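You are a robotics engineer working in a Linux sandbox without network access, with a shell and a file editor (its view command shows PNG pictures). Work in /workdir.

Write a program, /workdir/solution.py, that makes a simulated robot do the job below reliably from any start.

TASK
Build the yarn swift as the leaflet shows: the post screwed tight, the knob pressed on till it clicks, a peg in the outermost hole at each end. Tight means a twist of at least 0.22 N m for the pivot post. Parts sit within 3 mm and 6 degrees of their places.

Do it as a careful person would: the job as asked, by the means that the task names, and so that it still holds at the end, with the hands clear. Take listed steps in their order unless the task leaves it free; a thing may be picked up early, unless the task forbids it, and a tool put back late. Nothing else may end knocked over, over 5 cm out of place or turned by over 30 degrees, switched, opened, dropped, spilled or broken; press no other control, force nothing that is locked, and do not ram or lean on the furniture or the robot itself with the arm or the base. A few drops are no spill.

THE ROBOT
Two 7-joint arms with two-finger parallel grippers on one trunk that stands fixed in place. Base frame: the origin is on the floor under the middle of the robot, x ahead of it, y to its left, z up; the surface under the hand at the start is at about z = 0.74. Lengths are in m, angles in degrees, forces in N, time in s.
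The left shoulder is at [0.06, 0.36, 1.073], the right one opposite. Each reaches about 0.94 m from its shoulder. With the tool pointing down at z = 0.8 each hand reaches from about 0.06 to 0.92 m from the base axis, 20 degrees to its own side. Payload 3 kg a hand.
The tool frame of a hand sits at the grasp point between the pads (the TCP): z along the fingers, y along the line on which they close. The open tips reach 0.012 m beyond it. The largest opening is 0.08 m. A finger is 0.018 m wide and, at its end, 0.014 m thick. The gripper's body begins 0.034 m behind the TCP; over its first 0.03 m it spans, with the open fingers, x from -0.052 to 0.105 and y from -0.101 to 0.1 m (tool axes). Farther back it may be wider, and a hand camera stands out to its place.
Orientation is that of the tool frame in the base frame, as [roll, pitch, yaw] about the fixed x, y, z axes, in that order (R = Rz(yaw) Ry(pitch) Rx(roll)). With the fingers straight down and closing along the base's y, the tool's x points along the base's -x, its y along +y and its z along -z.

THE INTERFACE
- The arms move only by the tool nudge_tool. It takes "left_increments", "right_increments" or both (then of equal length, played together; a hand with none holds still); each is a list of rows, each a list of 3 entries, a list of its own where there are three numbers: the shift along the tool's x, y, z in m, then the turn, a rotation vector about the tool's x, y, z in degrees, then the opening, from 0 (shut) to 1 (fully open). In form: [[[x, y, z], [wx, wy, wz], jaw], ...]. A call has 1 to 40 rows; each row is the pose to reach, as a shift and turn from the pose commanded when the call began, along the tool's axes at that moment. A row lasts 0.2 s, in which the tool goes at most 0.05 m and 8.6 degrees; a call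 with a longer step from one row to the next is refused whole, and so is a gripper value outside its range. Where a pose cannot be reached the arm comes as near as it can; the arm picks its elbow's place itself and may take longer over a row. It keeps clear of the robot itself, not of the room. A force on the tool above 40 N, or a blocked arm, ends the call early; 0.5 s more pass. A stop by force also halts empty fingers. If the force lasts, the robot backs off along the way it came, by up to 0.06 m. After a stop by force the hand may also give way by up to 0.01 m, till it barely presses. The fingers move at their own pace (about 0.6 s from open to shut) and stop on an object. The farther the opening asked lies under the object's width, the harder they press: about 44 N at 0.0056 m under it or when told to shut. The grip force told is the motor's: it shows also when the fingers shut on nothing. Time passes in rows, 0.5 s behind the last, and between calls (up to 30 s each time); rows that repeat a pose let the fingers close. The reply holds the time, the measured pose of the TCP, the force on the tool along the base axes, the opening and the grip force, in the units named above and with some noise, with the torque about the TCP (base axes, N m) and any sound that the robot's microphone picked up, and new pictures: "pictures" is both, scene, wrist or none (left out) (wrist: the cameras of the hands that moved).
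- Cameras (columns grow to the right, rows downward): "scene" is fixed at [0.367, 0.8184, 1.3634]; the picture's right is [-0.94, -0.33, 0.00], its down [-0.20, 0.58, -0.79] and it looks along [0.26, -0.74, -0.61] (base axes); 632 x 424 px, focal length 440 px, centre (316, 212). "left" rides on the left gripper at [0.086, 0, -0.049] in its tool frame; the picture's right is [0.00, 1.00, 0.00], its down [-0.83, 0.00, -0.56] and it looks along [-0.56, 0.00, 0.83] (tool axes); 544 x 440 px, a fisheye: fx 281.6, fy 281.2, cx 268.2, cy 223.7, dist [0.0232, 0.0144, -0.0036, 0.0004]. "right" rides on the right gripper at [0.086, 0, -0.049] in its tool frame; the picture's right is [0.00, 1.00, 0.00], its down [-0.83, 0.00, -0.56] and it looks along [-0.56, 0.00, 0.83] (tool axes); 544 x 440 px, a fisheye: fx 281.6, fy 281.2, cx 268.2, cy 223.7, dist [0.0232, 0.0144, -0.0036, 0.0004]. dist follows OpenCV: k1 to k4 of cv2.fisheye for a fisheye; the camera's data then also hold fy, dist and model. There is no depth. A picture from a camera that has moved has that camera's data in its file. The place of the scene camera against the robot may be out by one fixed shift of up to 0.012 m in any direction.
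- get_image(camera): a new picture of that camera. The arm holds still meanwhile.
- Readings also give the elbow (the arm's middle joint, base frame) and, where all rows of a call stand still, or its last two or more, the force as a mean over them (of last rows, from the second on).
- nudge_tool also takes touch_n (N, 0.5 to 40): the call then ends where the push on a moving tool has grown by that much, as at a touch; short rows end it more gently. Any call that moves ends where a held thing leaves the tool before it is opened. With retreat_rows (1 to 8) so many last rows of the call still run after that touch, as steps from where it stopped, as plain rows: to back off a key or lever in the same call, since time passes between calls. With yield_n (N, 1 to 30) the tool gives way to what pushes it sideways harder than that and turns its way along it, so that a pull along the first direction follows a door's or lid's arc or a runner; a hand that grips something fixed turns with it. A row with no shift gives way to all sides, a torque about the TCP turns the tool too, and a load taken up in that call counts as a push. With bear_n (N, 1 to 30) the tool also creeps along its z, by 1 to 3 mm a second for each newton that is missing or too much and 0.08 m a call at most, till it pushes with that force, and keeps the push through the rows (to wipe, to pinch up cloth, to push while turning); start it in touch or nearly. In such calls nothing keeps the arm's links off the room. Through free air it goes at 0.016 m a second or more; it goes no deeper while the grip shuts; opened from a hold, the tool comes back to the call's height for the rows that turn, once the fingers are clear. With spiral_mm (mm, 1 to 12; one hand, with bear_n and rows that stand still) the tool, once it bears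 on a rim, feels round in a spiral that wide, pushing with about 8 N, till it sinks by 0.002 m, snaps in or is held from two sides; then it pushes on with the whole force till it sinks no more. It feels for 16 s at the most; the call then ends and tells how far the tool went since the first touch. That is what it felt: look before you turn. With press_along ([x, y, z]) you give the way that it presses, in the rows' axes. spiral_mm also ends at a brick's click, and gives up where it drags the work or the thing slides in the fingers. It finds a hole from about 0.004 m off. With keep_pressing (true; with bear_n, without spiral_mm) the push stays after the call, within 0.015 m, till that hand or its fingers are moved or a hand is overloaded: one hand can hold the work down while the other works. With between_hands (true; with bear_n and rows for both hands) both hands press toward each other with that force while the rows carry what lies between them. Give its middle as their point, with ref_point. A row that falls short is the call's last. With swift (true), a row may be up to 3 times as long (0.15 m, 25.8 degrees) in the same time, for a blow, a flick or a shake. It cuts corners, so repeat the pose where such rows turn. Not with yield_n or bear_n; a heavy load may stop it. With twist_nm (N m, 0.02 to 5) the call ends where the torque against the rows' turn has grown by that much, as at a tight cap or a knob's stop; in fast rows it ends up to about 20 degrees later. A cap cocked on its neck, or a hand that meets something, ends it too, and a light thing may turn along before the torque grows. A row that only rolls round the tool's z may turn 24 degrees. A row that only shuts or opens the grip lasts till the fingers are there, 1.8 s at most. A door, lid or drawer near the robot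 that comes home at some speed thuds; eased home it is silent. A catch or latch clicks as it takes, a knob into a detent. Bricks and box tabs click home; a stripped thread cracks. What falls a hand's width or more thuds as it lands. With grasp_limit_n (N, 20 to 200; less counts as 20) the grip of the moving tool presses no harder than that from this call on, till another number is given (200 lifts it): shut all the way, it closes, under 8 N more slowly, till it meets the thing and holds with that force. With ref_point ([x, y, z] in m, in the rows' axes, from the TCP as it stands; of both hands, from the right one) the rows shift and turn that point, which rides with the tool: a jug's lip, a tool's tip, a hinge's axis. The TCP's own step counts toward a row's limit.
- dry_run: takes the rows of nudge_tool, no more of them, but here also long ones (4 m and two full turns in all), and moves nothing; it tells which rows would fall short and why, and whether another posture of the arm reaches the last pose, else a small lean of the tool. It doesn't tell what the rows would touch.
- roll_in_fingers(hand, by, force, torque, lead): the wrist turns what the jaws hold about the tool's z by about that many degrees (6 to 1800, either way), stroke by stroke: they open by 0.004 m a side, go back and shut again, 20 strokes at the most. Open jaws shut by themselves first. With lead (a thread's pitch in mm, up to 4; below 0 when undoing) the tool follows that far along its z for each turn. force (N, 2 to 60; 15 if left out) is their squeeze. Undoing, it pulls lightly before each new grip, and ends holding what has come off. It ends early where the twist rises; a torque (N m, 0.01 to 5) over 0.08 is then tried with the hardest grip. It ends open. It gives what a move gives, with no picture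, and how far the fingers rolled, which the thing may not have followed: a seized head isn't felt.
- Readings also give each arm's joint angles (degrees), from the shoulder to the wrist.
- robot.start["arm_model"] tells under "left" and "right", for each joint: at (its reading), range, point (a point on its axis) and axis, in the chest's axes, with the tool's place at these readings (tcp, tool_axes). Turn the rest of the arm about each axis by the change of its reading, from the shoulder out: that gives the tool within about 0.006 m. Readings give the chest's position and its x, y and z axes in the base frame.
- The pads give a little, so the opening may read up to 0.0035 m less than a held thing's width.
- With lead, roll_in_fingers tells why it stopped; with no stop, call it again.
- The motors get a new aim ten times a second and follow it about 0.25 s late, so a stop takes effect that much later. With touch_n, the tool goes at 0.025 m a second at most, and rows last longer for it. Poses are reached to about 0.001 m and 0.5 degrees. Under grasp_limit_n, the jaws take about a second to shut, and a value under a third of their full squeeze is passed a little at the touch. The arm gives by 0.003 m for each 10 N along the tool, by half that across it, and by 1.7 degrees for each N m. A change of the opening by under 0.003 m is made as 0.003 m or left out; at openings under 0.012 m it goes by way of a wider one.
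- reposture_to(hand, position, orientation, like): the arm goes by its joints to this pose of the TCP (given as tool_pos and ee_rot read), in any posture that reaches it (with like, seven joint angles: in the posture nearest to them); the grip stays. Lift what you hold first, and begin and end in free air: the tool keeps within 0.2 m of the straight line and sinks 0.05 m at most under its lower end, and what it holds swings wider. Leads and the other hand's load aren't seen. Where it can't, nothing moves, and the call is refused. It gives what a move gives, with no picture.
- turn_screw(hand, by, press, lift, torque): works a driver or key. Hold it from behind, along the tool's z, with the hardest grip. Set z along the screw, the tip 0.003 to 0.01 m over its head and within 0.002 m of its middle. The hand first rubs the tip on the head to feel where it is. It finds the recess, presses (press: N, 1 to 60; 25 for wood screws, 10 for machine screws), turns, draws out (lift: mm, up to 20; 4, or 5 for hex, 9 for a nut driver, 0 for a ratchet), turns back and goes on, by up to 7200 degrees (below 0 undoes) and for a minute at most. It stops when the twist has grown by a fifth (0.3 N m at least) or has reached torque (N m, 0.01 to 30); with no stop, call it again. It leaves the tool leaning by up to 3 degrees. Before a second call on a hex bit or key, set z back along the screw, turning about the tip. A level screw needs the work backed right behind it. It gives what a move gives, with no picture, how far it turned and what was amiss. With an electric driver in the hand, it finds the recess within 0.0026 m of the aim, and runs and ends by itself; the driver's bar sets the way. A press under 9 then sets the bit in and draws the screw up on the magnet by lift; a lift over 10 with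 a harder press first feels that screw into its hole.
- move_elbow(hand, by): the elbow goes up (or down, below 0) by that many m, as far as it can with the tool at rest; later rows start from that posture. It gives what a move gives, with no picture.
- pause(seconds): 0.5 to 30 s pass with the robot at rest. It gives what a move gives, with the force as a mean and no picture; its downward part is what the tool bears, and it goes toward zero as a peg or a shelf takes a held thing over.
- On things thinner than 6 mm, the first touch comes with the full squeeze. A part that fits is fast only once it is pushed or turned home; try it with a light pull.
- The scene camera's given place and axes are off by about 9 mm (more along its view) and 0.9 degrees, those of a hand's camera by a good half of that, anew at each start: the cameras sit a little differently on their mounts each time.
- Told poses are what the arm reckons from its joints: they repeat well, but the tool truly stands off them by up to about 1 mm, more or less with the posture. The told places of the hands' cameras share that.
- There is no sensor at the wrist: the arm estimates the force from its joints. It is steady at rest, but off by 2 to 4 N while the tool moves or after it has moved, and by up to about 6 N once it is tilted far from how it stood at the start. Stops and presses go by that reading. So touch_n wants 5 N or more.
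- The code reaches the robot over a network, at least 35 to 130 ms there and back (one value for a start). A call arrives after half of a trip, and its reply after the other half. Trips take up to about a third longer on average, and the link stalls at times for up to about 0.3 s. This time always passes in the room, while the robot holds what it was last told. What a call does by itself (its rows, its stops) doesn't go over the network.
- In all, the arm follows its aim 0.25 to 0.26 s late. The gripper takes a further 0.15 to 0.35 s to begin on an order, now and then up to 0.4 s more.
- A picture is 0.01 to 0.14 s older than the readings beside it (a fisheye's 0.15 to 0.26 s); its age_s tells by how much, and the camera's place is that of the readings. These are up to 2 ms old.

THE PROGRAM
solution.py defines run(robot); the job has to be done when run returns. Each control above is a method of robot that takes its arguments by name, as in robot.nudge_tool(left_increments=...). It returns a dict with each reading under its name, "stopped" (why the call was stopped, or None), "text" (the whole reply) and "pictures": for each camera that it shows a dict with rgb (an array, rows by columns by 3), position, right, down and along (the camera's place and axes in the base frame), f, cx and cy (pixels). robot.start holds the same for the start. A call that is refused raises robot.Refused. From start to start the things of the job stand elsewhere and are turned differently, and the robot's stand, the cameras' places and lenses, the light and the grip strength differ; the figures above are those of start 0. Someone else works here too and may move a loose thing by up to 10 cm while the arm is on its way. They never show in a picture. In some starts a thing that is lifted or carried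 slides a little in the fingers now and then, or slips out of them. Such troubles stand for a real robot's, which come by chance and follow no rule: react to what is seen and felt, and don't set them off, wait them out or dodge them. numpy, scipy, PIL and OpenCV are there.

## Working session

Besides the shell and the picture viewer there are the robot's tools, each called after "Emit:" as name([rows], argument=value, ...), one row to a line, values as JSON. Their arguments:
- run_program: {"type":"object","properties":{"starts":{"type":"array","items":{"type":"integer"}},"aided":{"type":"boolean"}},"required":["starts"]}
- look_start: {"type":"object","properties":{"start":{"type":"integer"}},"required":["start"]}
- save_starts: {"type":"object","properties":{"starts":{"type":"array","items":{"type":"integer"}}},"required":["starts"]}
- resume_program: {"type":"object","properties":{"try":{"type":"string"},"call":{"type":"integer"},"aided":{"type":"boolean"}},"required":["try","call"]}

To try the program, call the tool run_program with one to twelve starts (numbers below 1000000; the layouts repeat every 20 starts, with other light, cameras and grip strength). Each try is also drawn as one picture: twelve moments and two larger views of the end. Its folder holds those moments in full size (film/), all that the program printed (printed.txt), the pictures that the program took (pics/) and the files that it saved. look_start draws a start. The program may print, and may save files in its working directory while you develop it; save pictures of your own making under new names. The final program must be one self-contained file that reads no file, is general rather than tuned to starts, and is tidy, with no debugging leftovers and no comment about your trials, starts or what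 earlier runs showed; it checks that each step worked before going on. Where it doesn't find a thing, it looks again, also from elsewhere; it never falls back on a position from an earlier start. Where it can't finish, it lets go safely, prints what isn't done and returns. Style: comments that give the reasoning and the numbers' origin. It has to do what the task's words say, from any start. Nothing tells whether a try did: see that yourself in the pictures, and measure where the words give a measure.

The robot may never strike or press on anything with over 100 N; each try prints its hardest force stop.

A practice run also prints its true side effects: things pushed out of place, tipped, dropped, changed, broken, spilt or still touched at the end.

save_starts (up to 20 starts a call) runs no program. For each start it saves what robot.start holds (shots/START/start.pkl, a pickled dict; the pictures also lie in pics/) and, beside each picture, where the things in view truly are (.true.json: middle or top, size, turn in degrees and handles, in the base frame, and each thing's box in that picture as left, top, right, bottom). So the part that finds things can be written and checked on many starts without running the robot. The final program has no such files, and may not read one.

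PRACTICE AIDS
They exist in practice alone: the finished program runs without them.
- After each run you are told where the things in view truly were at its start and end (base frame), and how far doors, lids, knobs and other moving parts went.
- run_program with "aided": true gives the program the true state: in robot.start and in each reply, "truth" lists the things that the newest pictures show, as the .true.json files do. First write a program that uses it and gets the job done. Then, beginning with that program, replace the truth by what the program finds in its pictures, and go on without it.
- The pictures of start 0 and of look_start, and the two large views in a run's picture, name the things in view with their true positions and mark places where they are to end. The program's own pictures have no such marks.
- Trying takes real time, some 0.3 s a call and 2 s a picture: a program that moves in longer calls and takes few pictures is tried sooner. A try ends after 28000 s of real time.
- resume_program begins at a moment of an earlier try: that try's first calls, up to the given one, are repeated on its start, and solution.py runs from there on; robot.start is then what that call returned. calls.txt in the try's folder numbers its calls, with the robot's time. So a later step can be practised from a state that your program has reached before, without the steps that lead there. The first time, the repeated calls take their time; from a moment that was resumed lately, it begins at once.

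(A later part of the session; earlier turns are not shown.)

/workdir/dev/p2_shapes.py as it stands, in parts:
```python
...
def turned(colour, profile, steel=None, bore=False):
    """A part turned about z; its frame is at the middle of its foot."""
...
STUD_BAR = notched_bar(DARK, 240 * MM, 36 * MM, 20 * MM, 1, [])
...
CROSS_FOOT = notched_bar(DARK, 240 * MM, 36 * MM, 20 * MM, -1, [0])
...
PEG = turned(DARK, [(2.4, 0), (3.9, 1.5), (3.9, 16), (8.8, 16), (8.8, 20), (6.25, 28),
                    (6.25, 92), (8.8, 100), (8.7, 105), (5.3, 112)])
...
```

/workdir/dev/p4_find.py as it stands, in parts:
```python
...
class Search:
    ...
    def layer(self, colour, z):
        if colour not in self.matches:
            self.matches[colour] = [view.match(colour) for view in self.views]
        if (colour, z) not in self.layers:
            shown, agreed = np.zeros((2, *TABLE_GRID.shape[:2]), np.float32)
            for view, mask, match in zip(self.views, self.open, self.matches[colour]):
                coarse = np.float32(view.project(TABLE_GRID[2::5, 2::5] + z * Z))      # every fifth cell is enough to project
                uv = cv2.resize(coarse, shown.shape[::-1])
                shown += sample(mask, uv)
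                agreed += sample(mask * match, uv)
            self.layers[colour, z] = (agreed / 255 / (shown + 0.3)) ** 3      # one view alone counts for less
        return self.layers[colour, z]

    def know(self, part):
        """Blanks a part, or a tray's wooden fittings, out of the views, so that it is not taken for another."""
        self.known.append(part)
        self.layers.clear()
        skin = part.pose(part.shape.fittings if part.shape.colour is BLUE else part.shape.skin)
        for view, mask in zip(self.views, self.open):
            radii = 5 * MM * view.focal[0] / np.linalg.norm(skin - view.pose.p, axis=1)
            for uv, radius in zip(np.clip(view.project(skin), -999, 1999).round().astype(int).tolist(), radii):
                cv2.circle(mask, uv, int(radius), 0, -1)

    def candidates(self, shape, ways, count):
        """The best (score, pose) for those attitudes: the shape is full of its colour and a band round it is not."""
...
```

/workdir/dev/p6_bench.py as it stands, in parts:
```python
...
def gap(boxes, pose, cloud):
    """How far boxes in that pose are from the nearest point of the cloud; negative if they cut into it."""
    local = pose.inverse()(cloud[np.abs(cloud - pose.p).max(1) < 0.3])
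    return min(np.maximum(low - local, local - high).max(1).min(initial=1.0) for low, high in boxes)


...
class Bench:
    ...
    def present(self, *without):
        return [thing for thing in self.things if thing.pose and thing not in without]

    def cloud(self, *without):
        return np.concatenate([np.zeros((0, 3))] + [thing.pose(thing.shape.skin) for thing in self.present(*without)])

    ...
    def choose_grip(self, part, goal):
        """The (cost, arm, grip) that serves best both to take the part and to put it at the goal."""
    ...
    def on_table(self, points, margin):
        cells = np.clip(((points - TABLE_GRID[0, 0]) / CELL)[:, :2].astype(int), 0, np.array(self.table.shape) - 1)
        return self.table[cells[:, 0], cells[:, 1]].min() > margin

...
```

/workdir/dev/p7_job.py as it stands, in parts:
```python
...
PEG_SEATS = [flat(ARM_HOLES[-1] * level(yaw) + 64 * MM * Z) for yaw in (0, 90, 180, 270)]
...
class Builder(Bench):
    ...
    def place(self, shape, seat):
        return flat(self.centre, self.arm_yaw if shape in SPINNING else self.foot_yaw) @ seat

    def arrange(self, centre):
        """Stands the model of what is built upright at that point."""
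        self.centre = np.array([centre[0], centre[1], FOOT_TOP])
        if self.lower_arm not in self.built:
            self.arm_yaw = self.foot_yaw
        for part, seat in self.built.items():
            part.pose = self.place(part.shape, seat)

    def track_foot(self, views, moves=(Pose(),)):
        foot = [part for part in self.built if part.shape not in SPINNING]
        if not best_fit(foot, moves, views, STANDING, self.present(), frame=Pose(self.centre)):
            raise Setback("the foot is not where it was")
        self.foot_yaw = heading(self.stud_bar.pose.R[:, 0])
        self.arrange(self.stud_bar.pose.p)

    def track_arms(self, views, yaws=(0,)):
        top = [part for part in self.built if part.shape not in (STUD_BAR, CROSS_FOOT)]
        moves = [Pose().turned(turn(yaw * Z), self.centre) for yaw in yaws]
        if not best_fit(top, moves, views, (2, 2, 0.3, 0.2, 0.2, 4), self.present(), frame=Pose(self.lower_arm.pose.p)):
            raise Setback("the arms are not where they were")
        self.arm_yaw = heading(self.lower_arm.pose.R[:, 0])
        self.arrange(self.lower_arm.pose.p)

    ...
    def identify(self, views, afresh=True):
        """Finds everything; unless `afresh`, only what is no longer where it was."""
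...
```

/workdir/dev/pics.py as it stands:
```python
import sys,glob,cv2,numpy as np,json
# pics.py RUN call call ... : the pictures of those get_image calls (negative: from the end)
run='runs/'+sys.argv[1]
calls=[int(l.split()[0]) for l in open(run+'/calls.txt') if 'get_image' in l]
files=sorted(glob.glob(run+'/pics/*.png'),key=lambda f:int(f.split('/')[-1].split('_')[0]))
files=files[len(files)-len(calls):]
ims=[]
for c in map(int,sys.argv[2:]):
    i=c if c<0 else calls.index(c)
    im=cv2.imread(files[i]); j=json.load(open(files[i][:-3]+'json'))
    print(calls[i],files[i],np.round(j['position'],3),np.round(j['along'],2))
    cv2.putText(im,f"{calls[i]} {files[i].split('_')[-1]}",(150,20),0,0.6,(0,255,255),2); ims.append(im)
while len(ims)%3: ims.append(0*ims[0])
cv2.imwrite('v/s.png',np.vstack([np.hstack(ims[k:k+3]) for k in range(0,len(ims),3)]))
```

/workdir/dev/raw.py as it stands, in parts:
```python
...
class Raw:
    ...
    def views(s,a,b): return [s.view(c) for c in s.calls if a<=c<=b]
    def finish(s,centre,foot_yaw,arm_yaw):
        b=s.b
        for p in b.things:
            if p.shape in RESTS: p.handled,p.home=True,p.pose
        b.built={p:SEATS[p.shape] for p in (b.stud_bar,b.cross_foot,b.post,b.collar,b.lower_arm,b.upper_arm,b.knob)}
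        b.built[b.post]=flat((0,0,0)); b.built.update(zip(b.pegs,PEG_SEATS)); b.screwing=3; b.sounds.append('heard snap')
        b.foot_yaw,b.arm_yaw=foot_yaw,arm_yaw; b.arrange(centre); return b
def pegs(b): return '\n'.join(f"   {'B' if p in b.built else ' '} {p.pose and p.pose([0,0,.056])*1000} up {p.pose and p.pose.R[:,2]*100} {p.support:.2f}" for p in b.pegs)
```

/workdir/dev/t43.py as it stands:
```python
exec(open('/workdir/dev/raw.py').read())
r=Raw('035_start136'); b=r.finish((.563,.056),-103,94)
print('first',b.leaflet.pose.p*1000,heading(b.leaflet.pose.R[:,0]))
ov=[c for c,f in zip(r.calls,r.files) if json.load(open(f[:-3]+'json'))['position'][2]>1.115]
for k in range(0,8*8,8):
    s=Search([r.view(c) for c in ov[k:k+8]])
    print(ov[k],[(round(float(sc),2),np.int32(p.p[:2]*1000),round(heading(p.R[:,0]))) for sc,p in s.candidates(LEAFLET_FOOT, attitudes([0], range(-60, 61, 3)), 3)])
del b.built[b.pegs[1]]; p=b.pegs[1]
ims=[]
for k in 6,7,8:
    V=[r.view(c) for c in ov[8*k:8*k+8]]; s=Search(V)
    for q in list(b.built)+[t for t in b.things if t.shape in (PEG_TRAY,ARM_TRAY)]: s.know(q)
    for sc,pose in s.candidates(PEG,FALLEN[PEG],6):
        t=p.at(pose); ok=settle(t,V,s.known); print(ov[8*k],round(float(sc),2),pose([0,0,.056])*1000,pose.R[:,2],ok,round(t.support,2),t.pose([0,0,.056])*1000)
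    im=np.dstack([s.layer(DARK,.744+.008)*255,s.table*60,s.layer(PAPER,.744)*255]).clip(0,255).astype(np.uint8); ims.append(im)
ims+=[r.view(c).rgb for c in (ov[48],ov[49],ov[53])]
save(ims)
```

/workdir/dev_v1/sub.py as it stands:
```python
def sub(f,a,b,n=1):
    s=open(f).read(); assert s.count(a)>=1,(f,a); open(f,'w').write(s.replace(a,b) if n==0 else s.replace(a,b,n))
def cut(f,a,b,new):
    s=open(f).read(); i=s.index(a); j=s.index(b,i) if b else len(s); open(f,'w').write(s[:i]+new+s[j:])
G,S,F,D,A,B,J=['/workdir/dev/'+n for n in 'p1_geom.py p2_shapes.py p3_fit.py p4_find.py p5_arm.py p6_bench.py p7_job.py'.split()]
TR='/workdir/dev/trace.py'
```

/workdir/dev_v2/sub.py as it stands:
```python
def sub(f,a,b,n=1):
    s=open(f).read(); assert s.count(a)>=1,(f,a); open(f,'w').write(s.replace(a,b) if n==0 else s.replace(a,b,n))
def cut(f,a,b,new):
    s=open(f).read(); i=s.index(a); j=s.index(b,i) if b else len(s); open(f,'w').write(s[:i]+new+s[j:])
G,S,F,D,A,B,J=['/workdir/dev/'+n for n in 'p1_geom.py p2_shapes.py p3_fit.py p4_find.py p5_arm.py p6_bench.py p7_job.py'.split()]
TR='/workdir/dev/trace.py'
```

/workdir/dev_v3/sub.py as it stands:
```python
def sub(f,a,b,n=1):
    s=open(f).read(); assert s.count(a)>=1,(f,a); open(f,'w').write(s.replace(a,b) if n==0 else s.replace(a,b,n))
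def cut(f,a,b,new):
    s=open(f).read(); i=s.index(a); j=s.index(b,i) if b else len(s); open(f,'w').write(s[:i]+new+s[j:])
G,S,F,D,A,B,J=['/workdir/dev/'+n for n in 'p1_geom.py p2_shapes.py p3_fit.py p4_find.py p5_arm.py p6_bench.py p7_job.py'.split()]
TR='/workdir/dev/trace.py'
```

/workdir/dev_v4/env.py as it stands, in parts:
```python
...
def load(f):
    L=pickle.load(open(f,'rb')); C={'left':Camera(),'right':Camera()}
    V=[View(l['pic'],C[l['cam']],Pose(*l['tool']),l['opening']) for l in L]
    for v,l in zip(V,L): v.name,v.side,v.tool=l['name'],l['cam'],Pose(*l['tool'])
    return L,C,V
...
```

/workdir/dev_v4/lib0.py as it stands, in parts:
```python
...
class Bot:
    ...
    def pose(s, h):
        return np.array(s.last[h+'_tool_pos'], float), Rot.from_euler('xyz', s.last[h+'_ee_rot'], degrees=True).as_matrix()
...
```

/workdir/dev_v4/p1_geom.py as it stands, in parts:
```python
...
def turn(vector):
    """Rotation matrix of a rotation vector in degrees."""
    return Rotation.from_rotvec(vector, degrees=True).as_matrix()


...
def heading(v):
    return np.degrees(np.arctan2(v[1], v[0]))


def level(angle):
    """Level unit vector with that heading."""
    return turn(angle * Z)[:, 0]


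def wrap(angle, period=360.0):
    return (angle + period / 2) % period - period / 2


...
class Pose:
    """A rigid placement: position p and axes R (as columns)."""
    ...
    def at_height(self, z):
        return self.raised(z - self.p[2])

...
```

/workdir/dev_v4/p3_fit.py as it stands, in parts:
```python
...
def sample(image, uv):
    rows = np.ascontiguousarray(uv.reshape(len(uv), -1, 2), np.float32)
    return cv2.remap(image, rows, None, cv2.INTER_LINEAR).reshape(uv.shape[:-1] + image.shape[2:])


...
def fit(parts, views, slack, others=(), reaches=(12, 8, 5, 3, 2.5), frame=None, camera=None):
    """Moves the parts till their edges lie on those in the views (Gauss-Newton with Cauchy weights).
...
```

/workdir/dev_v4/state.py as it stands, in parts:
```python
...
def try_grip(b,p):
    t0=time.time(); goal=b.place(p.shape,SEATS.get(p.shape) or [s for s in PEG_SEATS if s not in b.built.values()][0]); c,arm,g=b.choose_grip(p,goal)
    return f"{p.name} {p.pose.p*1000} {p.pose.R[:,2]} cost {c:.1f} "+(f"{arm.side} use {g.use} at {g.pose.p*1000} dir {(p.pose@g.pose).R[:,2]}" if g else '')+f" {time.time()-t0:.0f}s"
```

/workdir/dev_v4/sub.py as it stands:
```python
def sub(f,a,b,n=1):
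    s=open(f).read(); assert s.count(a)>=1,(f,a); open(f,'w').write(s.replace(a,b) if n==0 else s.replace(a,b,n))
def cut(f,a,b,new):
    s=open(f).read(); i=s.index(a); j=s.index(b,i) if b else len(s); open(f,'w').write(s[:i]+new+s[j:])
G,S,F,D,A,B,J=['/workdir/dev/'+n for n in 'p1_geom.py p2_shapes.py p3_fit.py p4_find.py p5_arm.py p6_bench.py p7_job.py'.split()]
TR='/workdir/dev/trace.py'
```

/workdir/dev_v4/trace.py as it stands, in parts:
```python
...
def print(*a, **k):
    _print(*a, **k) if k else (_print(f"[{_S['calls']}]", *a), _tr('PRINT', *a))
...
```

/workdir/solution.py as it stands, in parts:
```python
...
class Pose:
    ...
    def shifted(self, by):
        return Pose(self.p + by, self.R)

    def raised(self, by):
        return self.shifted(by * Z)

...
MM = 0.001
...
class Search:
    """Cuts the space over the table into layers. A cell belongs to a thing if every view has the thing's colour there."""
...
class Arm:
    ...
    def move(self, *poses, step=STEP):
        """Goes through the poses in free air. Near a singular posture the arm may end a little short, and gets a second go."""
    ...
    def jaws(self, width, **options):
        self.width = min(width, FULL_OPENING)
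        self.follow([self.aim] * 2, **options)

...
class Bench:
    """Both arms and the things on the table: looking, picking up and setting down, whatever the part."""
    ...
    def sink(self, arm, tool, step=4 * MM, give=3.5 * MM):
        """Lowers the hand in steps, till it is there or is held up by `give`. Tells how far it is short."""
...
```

View /workdir/v/s.png

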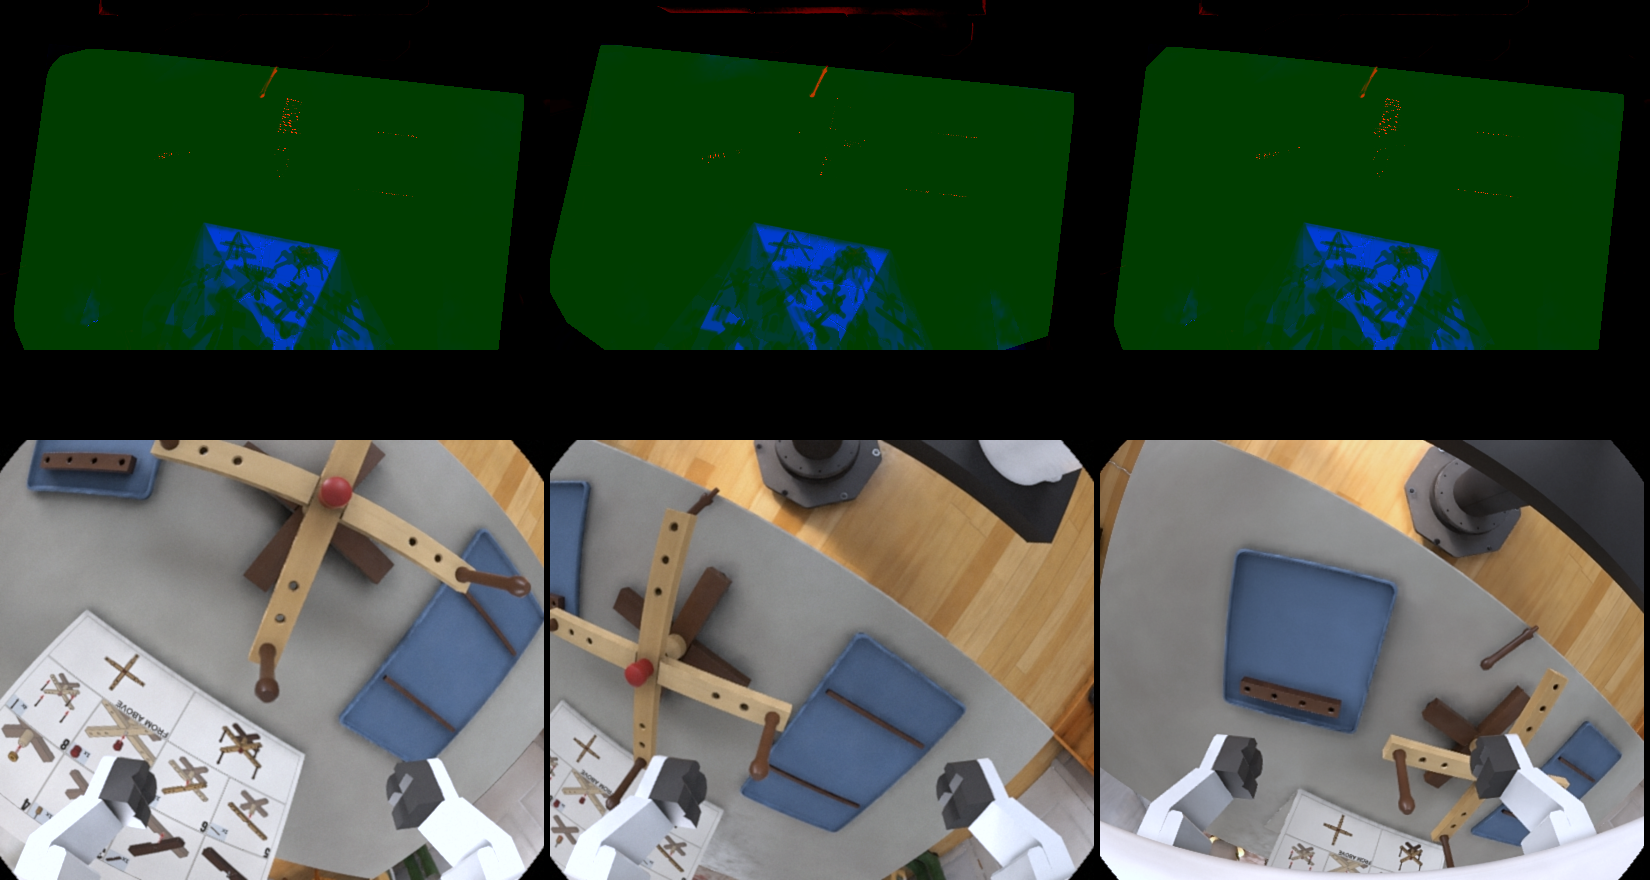

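```bash
cd /workdir && python - <<'EOF'
exec(open('dev/sub.py').read())
sub(D,"""                shown += sample(mask, uv)
                agreed += sample(mask * match, uv)
            self.layers[colour, z] = (agreed / 255 / (shown + 0.3)) ** 3 ""","""                shown += sample(mask * 255, uv) / 255
                agreed += sample(mask * match, uv) / 255
            self.layers[colour, z] = (agreed / (shown + 0.3)) ** 3 """)
sub(D,"""                cv2.circle(mask, uv, int(radius), 0, -1)
""","""                cv2.circle(mask, uv, int(radius), 0, -1)
            cv2.morphologyEx(mask, cv2.MORPH_OPEN, np.ones((4, 4)), dst=mask) if False else None
""")
sub(D,"""            cv2.morphologyEx(mask, cv2.MORPH_OPEN, np.ones((4, 4)), dst=mask) if False else None
""","""            mask &= cv2.morphologyEx(mask, cv2.MORPH_OPEN, np.ones((5, 5)))       # the chinks between the dots
""")
EOF
python dev/t43.py | tail -18; cat > dev/t44.py <<'EOF'
exec(open('/workdir/dev/raw.py').read())
r=Raw('035_start136'); b=r.finish((.563,.056),-103,77)
del b.built[b.pegs[1]]
V=r.views(428,443); b.track_foot(V); b.track_arms(V); print(b.centre,b.arm_yaw);print(pegs(b))
b.identify(V,afresh=False); print(b.centre,b.arm_yaw,[round(p.support,2) for p in b.built]);print(pegs(b))
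b=r.finish((.563,.056),-103,77); del b.built[b.pegs[1]]
top=[p for p in b.built if p.shape not in (STUD_BAR,CROSS_FOOT)]; was=[p.pose for p in top]
for y in sorted(range(-180,180,6),key=abs):
    for p,w in zip(top,was): p.pose=Pose().turned(turn(y*Z),b.centre)@w
    s=fit(top,V,(2,2,.3,.2,.2,4),b.present(),frame=Pose(was[2].p))
    if s>.6: print(y,round(s,2),round(heading(b.lower_arm.pose.R[:,0]),1),[round(float(p.support),2) for p in top],[round(float(p.detail),2) for p in top])
EOF
python dev/t44.py
```

```text
504 0.25 [401.5   2.  751. ] [-0.9  0.5  0. ] True 0.96 [392.2   6.  749.6]
504 0.2 [403.4   5.2 751. ] [-0.9  0.3  0. ] True 0.97 [392.2   6.  749.6]
504 0.19 [410.5  -4.  751. ] [-0.9  0.5  0. ] True 0.97 [392.3   5.9 749.7]
504 0.15 [412.4  -0.8 751. ] [-0.9  0.3  0. ] True 0.95 [392.3   5.9 749.7]
504 0.15 [398.1  -2.  751. ] [-0.8  0.6  0. ] True 0.96 [392.2   6.  749.7]
504 0.13 [419.5 -10.  751. ] [-0.9  0.5  0. ] True 0.75 [402.9   0.4 749.8]
527 0.37 [401.5   2.  751. ] [-0.9  0.5  0. ] True 0.98 [391.9   5.8 749.8]
527 0.31 [403.4   5.2 751. ] [-0.9  0.3  0. ] True 0.98 [391.9   5.7 749.8]
527 0.29 [410.5  -4.  751. ] [-0.9  0.5  0. ] True 0.82 [402.9   0.  749.8]
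527 0.27 [412.4  -0.8 751. ] [-0.9  0.3  0. ] True 0.82 [402.9   0.1 749.8]
527 0.23 [422.5  -7.  751. ] [-0.9  0.5  0. ] True 0.56 [418.2  -7.5 749.5]
527 0.21 [431.5 -13.  751. ] [-0.9  0.5  0. ] True 0.51 [425.5 -11.5 749.3]
556 0.25 [401.5   2.  751. ] [-0.9  0.5  0. ] True 0.96 [392.2   6.  749.4]
556 0.2 [403.4   5.2 751. ] [-0.9  0.3  0. ] True 0.96 [392.2   6.  749.3]
556 0.19 [410.5  -4.  751. ] [-0.9  0.5  0. ] True 0.97 [392.2   5.9 749.4]
556 0.15 [412.4  -0.8 751. ] [-0.9  0.3  0. ] True 0.94 [392.5   5.7 749.5]
556 0.15 [398.1  -2.  751. ] [-0.8  0.6  0. ] True 0.96 [392.2   6.  749.4]
556 0.15 [972.  61. 883.] [0. 0. 1.] False 0.0 [972.  61. 883.]
[0.6 0.1 0.8] 77.37515423179173
   B [598.  214.7 883. ] up [  0.   0. 100.] 1.00
     [404.2  92.7 883. ] up [  0.   0. 100.] 0.00
   B [ 526.7 -103.5  883. ] up [  0.   0. 100.] 0.97
   B [721.4  20.  883. ] up [  0.   0. 100.] 0.23
[0.6 0.1 0.8] 77.37512274830904 [np.float64(0.89), np.float64(0.9), np.float64(0.97), np.float64(0.53), np.float64(0.95), np.float64(0.67), np.float64(0.96), np.float64(1.0), np.float64(0.98)]
   B [598.  214.7 883. ] up [  0.   0. 100.] 1.00
     [399.4  77.1 891.4] up [ -9.7 -32.3  94.2] 0.00
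   B [ 526.7 -103.4  883. ] up [  0.   0. 100.] 0.98
     [721.6  17.4 883.3] up [  0.7   0.  100. ] 0.22
0 0.85 77.4 [0.97, 0.53, 0.95, 0.66, 0.97, 1.0, 0.97, 0.23] [0.97, 0.53, 0.62, 0.72, 0.97, 1.0, 0.97, 0.23]
-6 0.85 77.4 [0.97, 0.47, 0.95, 0.67, 0.96, 1.0, 0.97, 0.22] [0.97, 0.47, 0.67, 0.72, 0.96, 1.0, 0.97, 0.22]
6 0.85 77.4 [0.97, 0.47, 0.95, 0.66, 0.96, 1.0, 0.97, 0.23] [0.97, 0.47, 0.62, 0.74, 0.96, 1.0, 0.97, 0.23]
-84 0.84 -12.8 [0.96, 0.53, 0.78, 0.94, 0.95, 0.66, 0.23, 0.97] [0.96, 0.53, 0.57, 0.47, 0.95, 0.66, 0.23, 0.97]
84 0.81 167.3 [0.97, 0.53, 0.67, 0.94, 0.96, 0.21, 0.23, 0.99] [0.97, 0.53, 0.57, 0.46, 0.96, 0.21, 0.23, 0.99]
-90 0.84 -12.8 [0.96, 0.53, 0.78, 0.94, 0.95, 0.66, 0.25, 0.97] [0.96, 0.53, 0.59, 0.46, 0.95, 0.66, 0.25, 0.97]
90 0.81 167.3 [0.97, 0.53, 0.67, 0.95, 0.95, 0.21, 0.24, 0.99] [0.97, 0.53, 0.57, 0.49, 0.95, 0.21, 0.24, 0.99]
-96 0.84 -12.8 [0.96, 0.53, 0.77, 0.94, 0.94, 0.68, 0.24, 0.97] [0.96, 0.53, 0.57, 0.46, 0.94, 0.68, 0.24, 0.97]
96 0.81 167.3 [0.97, 0.53, 0.67, 0.95, 0.96, 0.2, 0.23, 1.0] [0.97, 0.53, 0.54, 0.49, 0.96, 0.2, 0.23, 1.0]
-174 0.87 -102.6 [0.97, 0.53, 0.95, 0.61, 0.96, 0.98, 0.99, 0.2] [0.97, 0.53, 0.69, 0.55, 0.96, 0.98, 0.99, 0.2]
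174 0.87 -102.6 [0.97, 0.53, 0.95, 0.61, 0.96, 0.98, 0.99, 0.2] [0.97, 0.53, 0.69, 0.58, 0.96, 0.98, 0.99, 0.2]
-180 0.87 -102.6 [0.97, 0.53, 0.95, 0.62, 0.96, 0.98, 0.99, 0.22] [0.97, 0.53, 0.69, 0.58, 0.96, 0.98, 0.99, 0.22]
```

```bash
cd /workdir && nproc && cat > dev/t45.py <<'EOF'
exec(open('/workdir/dev/raw.py').read())
r=Raw('035_start136'); b=r.finish((.563,.056),-103,94)
del b.built[b.pegs[1]]; p=b.pegs[1]
b.identify(r.views(504,519),afresh=False); print(pegs(b)); print(try_grip(b,p))
rng=np.random.default_rng(0); n=0
while n<40:
    c=b.centre+rng.uniform(.06,.27)*level(rng.uniform(0,360)); R=turn(rng.uniform(0,360)*Z)@turn(90*Y)
    p.pose=Pose(c-.056*R[:,2],R).at_height(.749)
    if gap([PEG.bounds],p.pose,b.cloud(p))<.001 or not b.on_table(p.pose(PEG.skin),0.0): continue
    n+=1; out=[]
    for y in 94,124,154:
        b.arm_yaw=y; b.arrange(b.centre); c_,a,g=b.choose_grip(p,b.place(PEG,PEG_SEATS[1])); out.append(g.use if g else None)
        if g: break
    print(round(np.linalg.norm(c-b.centre)*1000),round(heading(c-b.centre)),round(wrap(heading(R[:,2])-heading(c-b.centre))),out,flush=True)
EOF
timeout 570 python dev/t45.py
```

```text
2
   B [551.6 219.  883. ] up [  0.   0. 100.] 0.94
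     [392.2   6.  749.6] up [ 88.9 -45.9   0.5] 0.00
   B [ 573.9 -106.3  883. ] up [  0.   0. 100.] 0.96
   B [725.4  67.5 883. ] up [  0.   0. 100.] 0.78
peg [342.5  31.7 749.4] [ 0.9 -0.5  0. ] cost inf  67s
187 -97 -67 [None, 2]
240 12 -109 [2]
97 -49 -116 [None, None, None]
123 152 -142 [None, 2]
205 140 -91 [1]
162 -40 16 [2]
135 -154 -90 [2]
185 122 19 [2]
```

```bash
cd /workdir && for d in runs/0{21,25,27,28,31}_*; do if ! grep -q "inject\|_DROP" $d/solution.py; then grep -H -B3 "nudge_tool.*left the tool" $d/trace.txt | cut -c1-170; fi; done | head -60
```

```text
runs/021_start49/trace.txt-[53 t155 c76] fit#5 pick<add [22] True CROSS_FOOT [457.7 303.  775.6] y20.7 up[-0.1 -0. ] 1.00
runs/021_start49/trace.txt-[55 t160 c76] reach_down err [ 0.5  0.2 -0.1]
runs/021_start49/trace.txt-[57 t164 c76] take cross foot at [488.5 314.7 770.6] y-159.3 up[0. 0.] opening 35.7 grip [33.5 -0.  -5.1] y180.0 up[-0.1 -0.1] j [-14.9  17.1  
runs/021_start49/trace.txt:[58 t165 c77] nudge_tool ['stopped in row 6 (left hand): the held thing left the tool; the commanded pose is now the measured one'] stopped in 
runs/025_start49/trace.txt-[211 t464 c72] fit#25 pick<add [36] True COLLAR [ 419.3 -184.2  744.9] y4.4 up[-0.2  0. ] 0.90
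runs/025_start49/trace.txt-[213 t468 c72] reach_down err [-0.1  0.1  0.7]
runs/025_start49/trace.txt-[214 t470 c72] grasp collar at [ 419.2 -184.1  760.2] y154.4 up[-0.1  0.3] opening 30.9 grip [-0.1 -0.1 15.3] y150.0 up[0.2 0.2] j [ 10.2  21.3
runs/025_start49/trace.txt:[216 t474 c72] nudge_tool ['stopped in row 5 (right hand): the held thing left the tool; the commanded pose is now the measured one'] stopped i
runs/025_start51/trace.txt-[213 t444 c76] fit#27 pick<add [38] True COLLAR [ 495.7 -172.   744.6] y3.9 up[0.  0.1] 0.92
runs/025_start51/trace.txt-[215 t448 c76] reach_down err [0.2 0.1 0.4]
runs/025_start51/trace.txt-[216 t450 c76] grasp collar at [ 495.9 -172.   760.1] y-175.9 up[0.2 0. ] opening 30.4 grip [ 0.2 -0.  15.5] y-179.8 up[-0.2  0. ] j [  9.9  27
runs/025_start51/trace.txt:[217 t451 c76] nudge_tool ['stopped in row 7 (right hand): the held thing left the tool; the commanded pose is now the measured one'] stopped i
runs/027_start61/trace.txt-[130 t305 c86] check_grip opening 32.9 grip [22.8  0.1 -0.2] y88.8 up[-57.3   0.2]
runs/027_start61/trace.txt-[134 t321 c87] grasp post at [ 520.8    0.4 1107.1] y74.8 up[-0.  -0.1] opening 7.8 grip [-1.3 -0.  69.6] y-29.9 up[-0.3  0. ] j [  7.7   5.7  
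runs/027_start61/trace.txt-[136 t324 c87] PRINT standing the post on the stud: the right hand did not get to its place (it fell short)
runs/027_start61/trace.txt:[138 t326 c87] nudge_tool ['stopped in row 3 (left hand): the held thing left the tool; the commanded pose is now the measured one'] stopped in
--
runs/027_start61/trace.txt-[176 t419 c101] nudge_tool ['stops so far: 1, the hardest at 41 N', 'stopped in row 8 (right hand): the force on the tool passed its limit at 4
runs/027_start61/trace.txt-[176 t419 c101] PRINT standing the post on the stud: the right hand did not get to its place (stopped in row 8 (right hand): the force on the t
runs/027_start61/trace.txt-[177 t420 c101] nudge_tool ['stops so far: 1, the hardest at 41 N'] None
runs/027_start61/trace.txt:[178 t421 c101] nudge_tool ['stops so far: 1, the hardest at 41 N', 'stopped in row 6 (right hand): the held thing left the tool; the commanded
runs/027_start63/trace.txt-[134 t307 c80] fit#16 check_grip<g [40] True POST [ 494.7    0.5 1062.8] y-107.0 up[57.1 -0. ] 0.74
runs/027_start63/trace.txt-[134 t307 c80] check_grip opening 32.6 grip [26.   0.1 -3.4] y-73.2 up[-57.1   0.2]
runs/027_start63/trace.txt-[138 t323 c81] grasp post at [ 520.6   -1.1 1104.2] y75.2 up[-0.2 -0.1] opening 8.0 grip [-0.6  0.  70.5] y0.2 up[-0.2 -0. ] j [ 25.    5.4  13
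runs/027_start63/trace.txt:[140 t326 c81] nudge_tool ['stopped in row 8 (left hand): the held thing left the tool; the commanded pose is now the measured one'] stopped in
--
runs/027_start63/trace.txt-[171 t402 c99] check_grip opening 32.6 grip [24.  -0.3  4.5] y87.9 up[-57.3   0.7]
runs/027_start63/trace.txt-[175 t417 c100] grasp post at [ 520.5    4.5 1105.9] y89.9 up[-0.2  0.1] opening 7.7 grip [ 0.2  0.  71.1] y-0.5 up[ 0.3 -0. ] j [ 21.1   4.8  
runs/027_start63/trace.txt-[177 t420 c100] PRINT standing the post on the stud: the right hand did not get to its place (it fell short)
runs/027_start63/trace.txt:[179 t422 c100] nudge_tool ['stopped in row 4 (right hand): the held thing left the tool; the commanded pose is now the measured one'] stopped 
--
runs/027_start63/trace.txt-[222 t525 c120] check_grip opening 32.6 grip [26.3 -0.4 -3.2] y-37.4 up[-57.1   0.5]
runs/027_start63/trace.txt-[226 t540 c121] grasp post at [ 521.    -0.8 1104.1] y90.0 up[-0.2  0.1] opening 7.7 grip [-1.   0.  70.3] y0.1 up[ 0.3 -0. ] j [ 27.6   5.4  1
runs/027_start63/trace.txt-[228 t544 c121] PRINT standing the post on the stud: the right hand did not get to its place (it fell short)
runs/027_start63/trace.txt:[230 t546 c121] nudge_tool ['stopped in row 5 (right hand): the held thing left the tool; the commanded pose is now the measured one'] stopped 
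runs/027_start75/trace.txt-[146 t341 c98] check_grip opening 33.0 grip [24.1 -0.4 -0.1] y73.2 up[-57.3   0.2]
runs/027_start75/trace.txt-[150 t356 c99] grasp post at [ 520.2   -0.  1106. ] y74.9 up[0.1 0.1] opening 7.9 grip [-0.5 -0.  69.9] y-14.9 up[0.2 0. ] j [ 17.4   5.3  21.5
runs/027_start75/trace.txt-[152 t360 c99] PRINT standing the post on the stud: the right hand did not get to its place (it fell short)
runs/027_start75/trace.txt:[154 t363 c99] nudge_tool ['stopped in row 4 (right hand): the held thing left the tool; the commanded pose is now the measured one'] stopped i
--
runs/027_start75/trace.txt-[224 t520 c130] fit#24 check_grip<g [70] True POST [ 496.9   -0.1 1059.9] y91.2 up[57.3  0. ] 0.95
runs/027_start75/trace.txt-[224 t520 c130] check_grip opening 32.7 grip [23.3 -0.1  0.1] y88.7 up[-57.3   0.1]
runs/027_start75/trace.txt-[228 t535 c131] grasp post at [ 521.1   -0.4 1106.7] y-120.0 up[-0.3 -0.1] opening 7.7 grip [-0.4 -0.  70.2] y-30.3 up[0.5 0. ] j [  7.5   6.  
runs/027_start75/trace.txt:[230 t538 c131] nudge_tool ['stopped in row 8 (left hand): the held thing left the tool; the commanded pose is now the measured one'] stopped i
runs/028_start60/trace.txt-[360 t803 c122] fit#46 pick<_pick_drop [73] True UPPER_ARM [717.2 402.  770.8] y-8.2 up[ 0.2 -0. ] 0.99
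runs/028_start60/trace.txt-[362 t809 c122] reach_down err [0.1 0.5 0.1]
runs/028_start60/trace.txt-[363 t810 c122] grasp upper arm at [750.1 397.4 765.9] y172.0 up[ 0.2 -0.2] opening 29.9 grip [33.2  0.1 -5.1] y-179.8 up[-0.2 -0.2] j [ -0.9  
runs/028_start60/trace.txt:[364 t812 c122] nudge_tool ['stopped in row 6 (left hand): the held thing left the tool; the commanded pose is now the measured one'] stopped i
runs/031_start86/trace.txt-[228 t519 c70] fit#29 pick<add [39] True LOWER_ARM [491.8 383.1 770.9] y6.8 up[ 0.1 -0.1] 0.98
runs/031_start86/trace.txt-[230 t524 c70] reach_down err [-0.4  0.1  0.4]
runs/031_start86/trace.txt-[231 t526 c70] grasp lower arm at [524.4 387.4 768.2] y-173.2 up[-0.2  0.2] opening 29.6 grip [32.9  0.  -2.6] y-180.0 up[0.2 0.2] j [-13.3  24
runs/031_start86/trace.txt:[233 t529 c70] nudge_tool ['stopped in row 3 (left hand): the held thing left the tool; the commanded pose is now the measured one'] stopped in
runs/031_start93/trace.txt-[74 t185 c61] fit#10 pick<add [25] True POST [ 485.5 -411.3  745.5] y-0.2 up[0.  0.1] 1.00
runs/031_start93/trace.txt-[76 t190 c61] reach_down err [ 0.7  0.5 -0.1]
runs/031_start93/trace.txt-[77 t192 c61] grasp post at [ 486.1 -410.7  815.4] y179.9 up[-0.1  0. ] opening 7.8 grip [ 0.4 -0.  69.9] y90.0 up[0.1 0. ] j [-12.3  12.3   4.
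runs/031_start93/trace.txt:[79 t196 c62] nudge_tool ['stopped in row 3 (right hand): the held thing left the tool; the commanded pose is now the measured one'] stopped in
```

```bash
cd /workdir
cat > dev/e20.py <<'EOF'

def run(robot):
    import pickle
    robot.start.setdefault("arm_model", ARM_MODEL)
    arm = Arm(robot, "right", []); arm.width = 0
    def state():
        T = robot.get_image(camera="left")["truth"]
        P = [t for t in T if t["name"] == "yarn peg"]
        return P
    def say(P): return ' | '.join(f"{np.int32(np.round(np.array(t['centre'])*1000))} y{t['yaw']:.0f} t{t['tilt']}" for t in P)
    print(arm.pose.p, say(state()))
    base = Pose([0.528, -0.1055, 0.9134], arm.pose.R); out = level(-103)
    for off in -2, -3, -1, -2, -4, 0, -2.5, -1.5, 0.5:
        tool = base.shifted(off * MM * out)
        arm.move(tool.raised(0.025), tool.raised(15 * MM), step=0.012)
        Bench.sink(None, arm, tool, give=1.5 * MM)
        print(off, 'held', np.round((arm.pose.p - base.p) * 1000, 1), say(state()))
        arm.jaws(0.0296)
        print('   free', say(state()))
        arm.move(base.shifted(-2 * MM * out).raised(-4 * MM)); arm.jaws(0)
        arm.move(arm.aim.raised(0.029), step=0.004)
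EOF
python - <<'EOF'
import pickle,glob
s=pickle.load(open('shots/0/start.pkl','rb'))
src=''.join(open(f).read() for f in sorted(glob.glob('dev/p[0-9]_*.py')))
open('solution.py','w').write(src+f"\nARM_MODEL={s['arm_model']!r}\n"+open('dev/e20.py').read())
EOF
python -c "import runpy;runpy.run_path('solution.py')"
```

```text
(no output)
```

Emit:
resume_program(try="035_start136", call=360, aided=true)

```text
start 136: the program ran to its end; ended at 848 s after 100 calls; force stops 0; side effects: ys peg3 is still touched; picture: runs/039_start136/film.png
truly, at the start (base frame, m): studded foot bar middle [0.564, 0.057, 0.758], turned -101.0 degrees; cross foot middle [0.7, 0.256, 0.763], turned 9.0 degrees; bearing collar middle [0.451, -0.235, 0.751], turned -80.0 degrees; notched arm middle [0.616, 0.511, 0.758], turned 164.0 degrees; notched arm middle [0.64, 0.374, 0.762], turned -8.0 degrees; yarn peg middle [0.598, -0.202, 0.803], turned -80.0 degrees; yarn peg middle [0.606, -0.246, 0.803], turned -80.0 degrees; yarn peg middle [0.614, -0.29, 0.803], turned -80.0 degrees; yarn peg middle [0.621, -0.335, 0.803], turned -80.0 degrees; pivot post middle [0.536, -0.342, 0.792], turned -80.0 degrees; axle knob middle [0.462, -0.294, 0.76], turned -80.0 degrees; blue peg tray middle [0.531, -0.282, 0.751], turned -80.0 degrees; blue arm tray middle [0.639, 0.37, 0.746], turned -98.0 degrees
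truly, at the end (base frame, m): studded foot bar middle [0.563, 0.056, 0.758], turned -103.0 degrees; cross foot middle [0.563, 0.056, 0.752], turned -13.0 degrees; bearing collar middle [0.563, 0.056, 0.819], turned -81.0 degrees; notched arm middle [0.563, 0.056, 0.834], turned 78.0 degrees; notched arm middle [0.563, 0.056, 0.834], turned -11.0 degrees; yarn peg middle [0.597, 0.216, 0.883], turned -57.0 degrees; yarn peg middle [0.723, 0.026, 0.883], turned -85.0 degrees; yarn peg middle [0.403, 0.087, 0.883], turned -85.0 degrees; yarn peg middle [0.529, -0.104, 0.911], turned -75.0 degrees; pivot post middle [0.563, 0.056, 0.81], turned -82.0 degrees; axle knob middle [0.563, 0.056, 0.859], turned -80.0 degrees; blue peg tray middle [0.531, -0.282, 0.751], turned -80.0 degrees; blue arm tray middle [0.639, 0.37, 0.746], turned -98.0 degrees; yarn swift leaflet middle [0.949, -0.003, 0.873], turned -101.0 degrees
[ 0.5251 -0.1059  0.95  ] [599 215 883] y-67 t0 | [722  20 883] y-94 t0 | [404  92 883] y-83 t0 | [ 526 -106  925] y-73 t0
-2 held [ 0.7  1.2 -0.3] [597 216 883] y-66 t0 | [722  22 883] y-94 t0 | [403  90 883] y-82 t0 | [ 529 -104  888] y-73 t0
   free [597 215 883] y-66 t0 | [722  22 883] y-94 t0 | [403  90 883] y-82 t0 | [ 529 -104  883] y-73 t0
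-3 held [0.5 2.2 0.7] [596 213 892] y-66 t3 | [722  19 883] y-94 t3 | [403  88 884] y-82 t3 | [ 529 -103  888] y-73 t0
   free [597 215 883] y-57 t1 | [723  22 883] y-93 t0 | [404  91 883] y-83 t1 | [ 528 -103  883] y-73 t0
-1 held [0.  1.4 0.4] [598 215 883] y-57 t0 | [722  21 883] y-93 t0 | [404  90 883] y-83 t0 | [ 528 -104  887] y-73 t0
   free [598 215 883] y-57 t0 | [722  21 883] y-93 t0 | [404  90 883] y-83 t0 | [ 528 -104  883] y-73 t0
-2 held [ 0.8  1.4 -0.4] [597 215 883] y-57 t0 | [722  21 883] y-93 t0 | [404  90 883] y-83 t0 | [ 529 -104  887] y-73 t0
   free [597 215 883] y-57 t0 | [722  21 883] y-93 t0 | [404  90 883] y-83 t0 | [ 528 -103  883] y-73 t0
-4 held [0.9 3.3 2.1] [597 212 894] y-57 t4 | [722  19 884] y-93 t4 | [403  88 884] y-83 t4 | [ 528 -102  888] y-73 t0
   free [597 216 883] y-56 t0 | [723  26 883] y-88 t0 | [403  86 883] y-85 t1 | [ 529 -103  883] y-76 t1
0 held [ 0.2  0.7 -0.2] [597 213 888] y-57 t2 | [722  20 884] y-89 t3 | [403  88 883] y-87 t2 | [ 529 -105  887] y-76 t0
   free [598 216 883] y-58 t0 | [722  21 883] y-90 t1 | [404  92 883] y-87 t1 | [ 528 -103  883] y-76 t0
-2.5 held [0.3 2.8 0. ] [598 215 883] y-58 t0 | [722  21 883] y-90 t0 | [404  92 883] y-88 t0 | [ 528 -102  887] y-76 t0
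   free [598 215 883] y-58 t0 | [722  21 883] y-90 t0 | [404  92 883] y-88 t0 | [ 527 -102  883] y-76 t0
-1.5 held [0.7 1.5 0.5] [598 216 883] y-57 t0 | [722  22 883] y-90 t0 | [404  91 883] y-87 t0 | [ 528 -103  888] y-75 t0
   free [598 216 883] y-57 t0 | [722  22 883] y-90 t0 | [404  91 883] y-87 t0 | [ 528 -103  883] y-75 t0
0.5 held [-0.2  0.5  0.4] [597 213 890] y-57 t2 | [722  19 884] y-89 t2 | [403  89 883] y-87 t2 | [ 527 -104  887] y-74 t1
   free [597 216 883] y-57 t0 | [722  25 883] y-85 t1 | [402  87 883] y-85 t1 | [ 529 -103  883] y-75 t0
```

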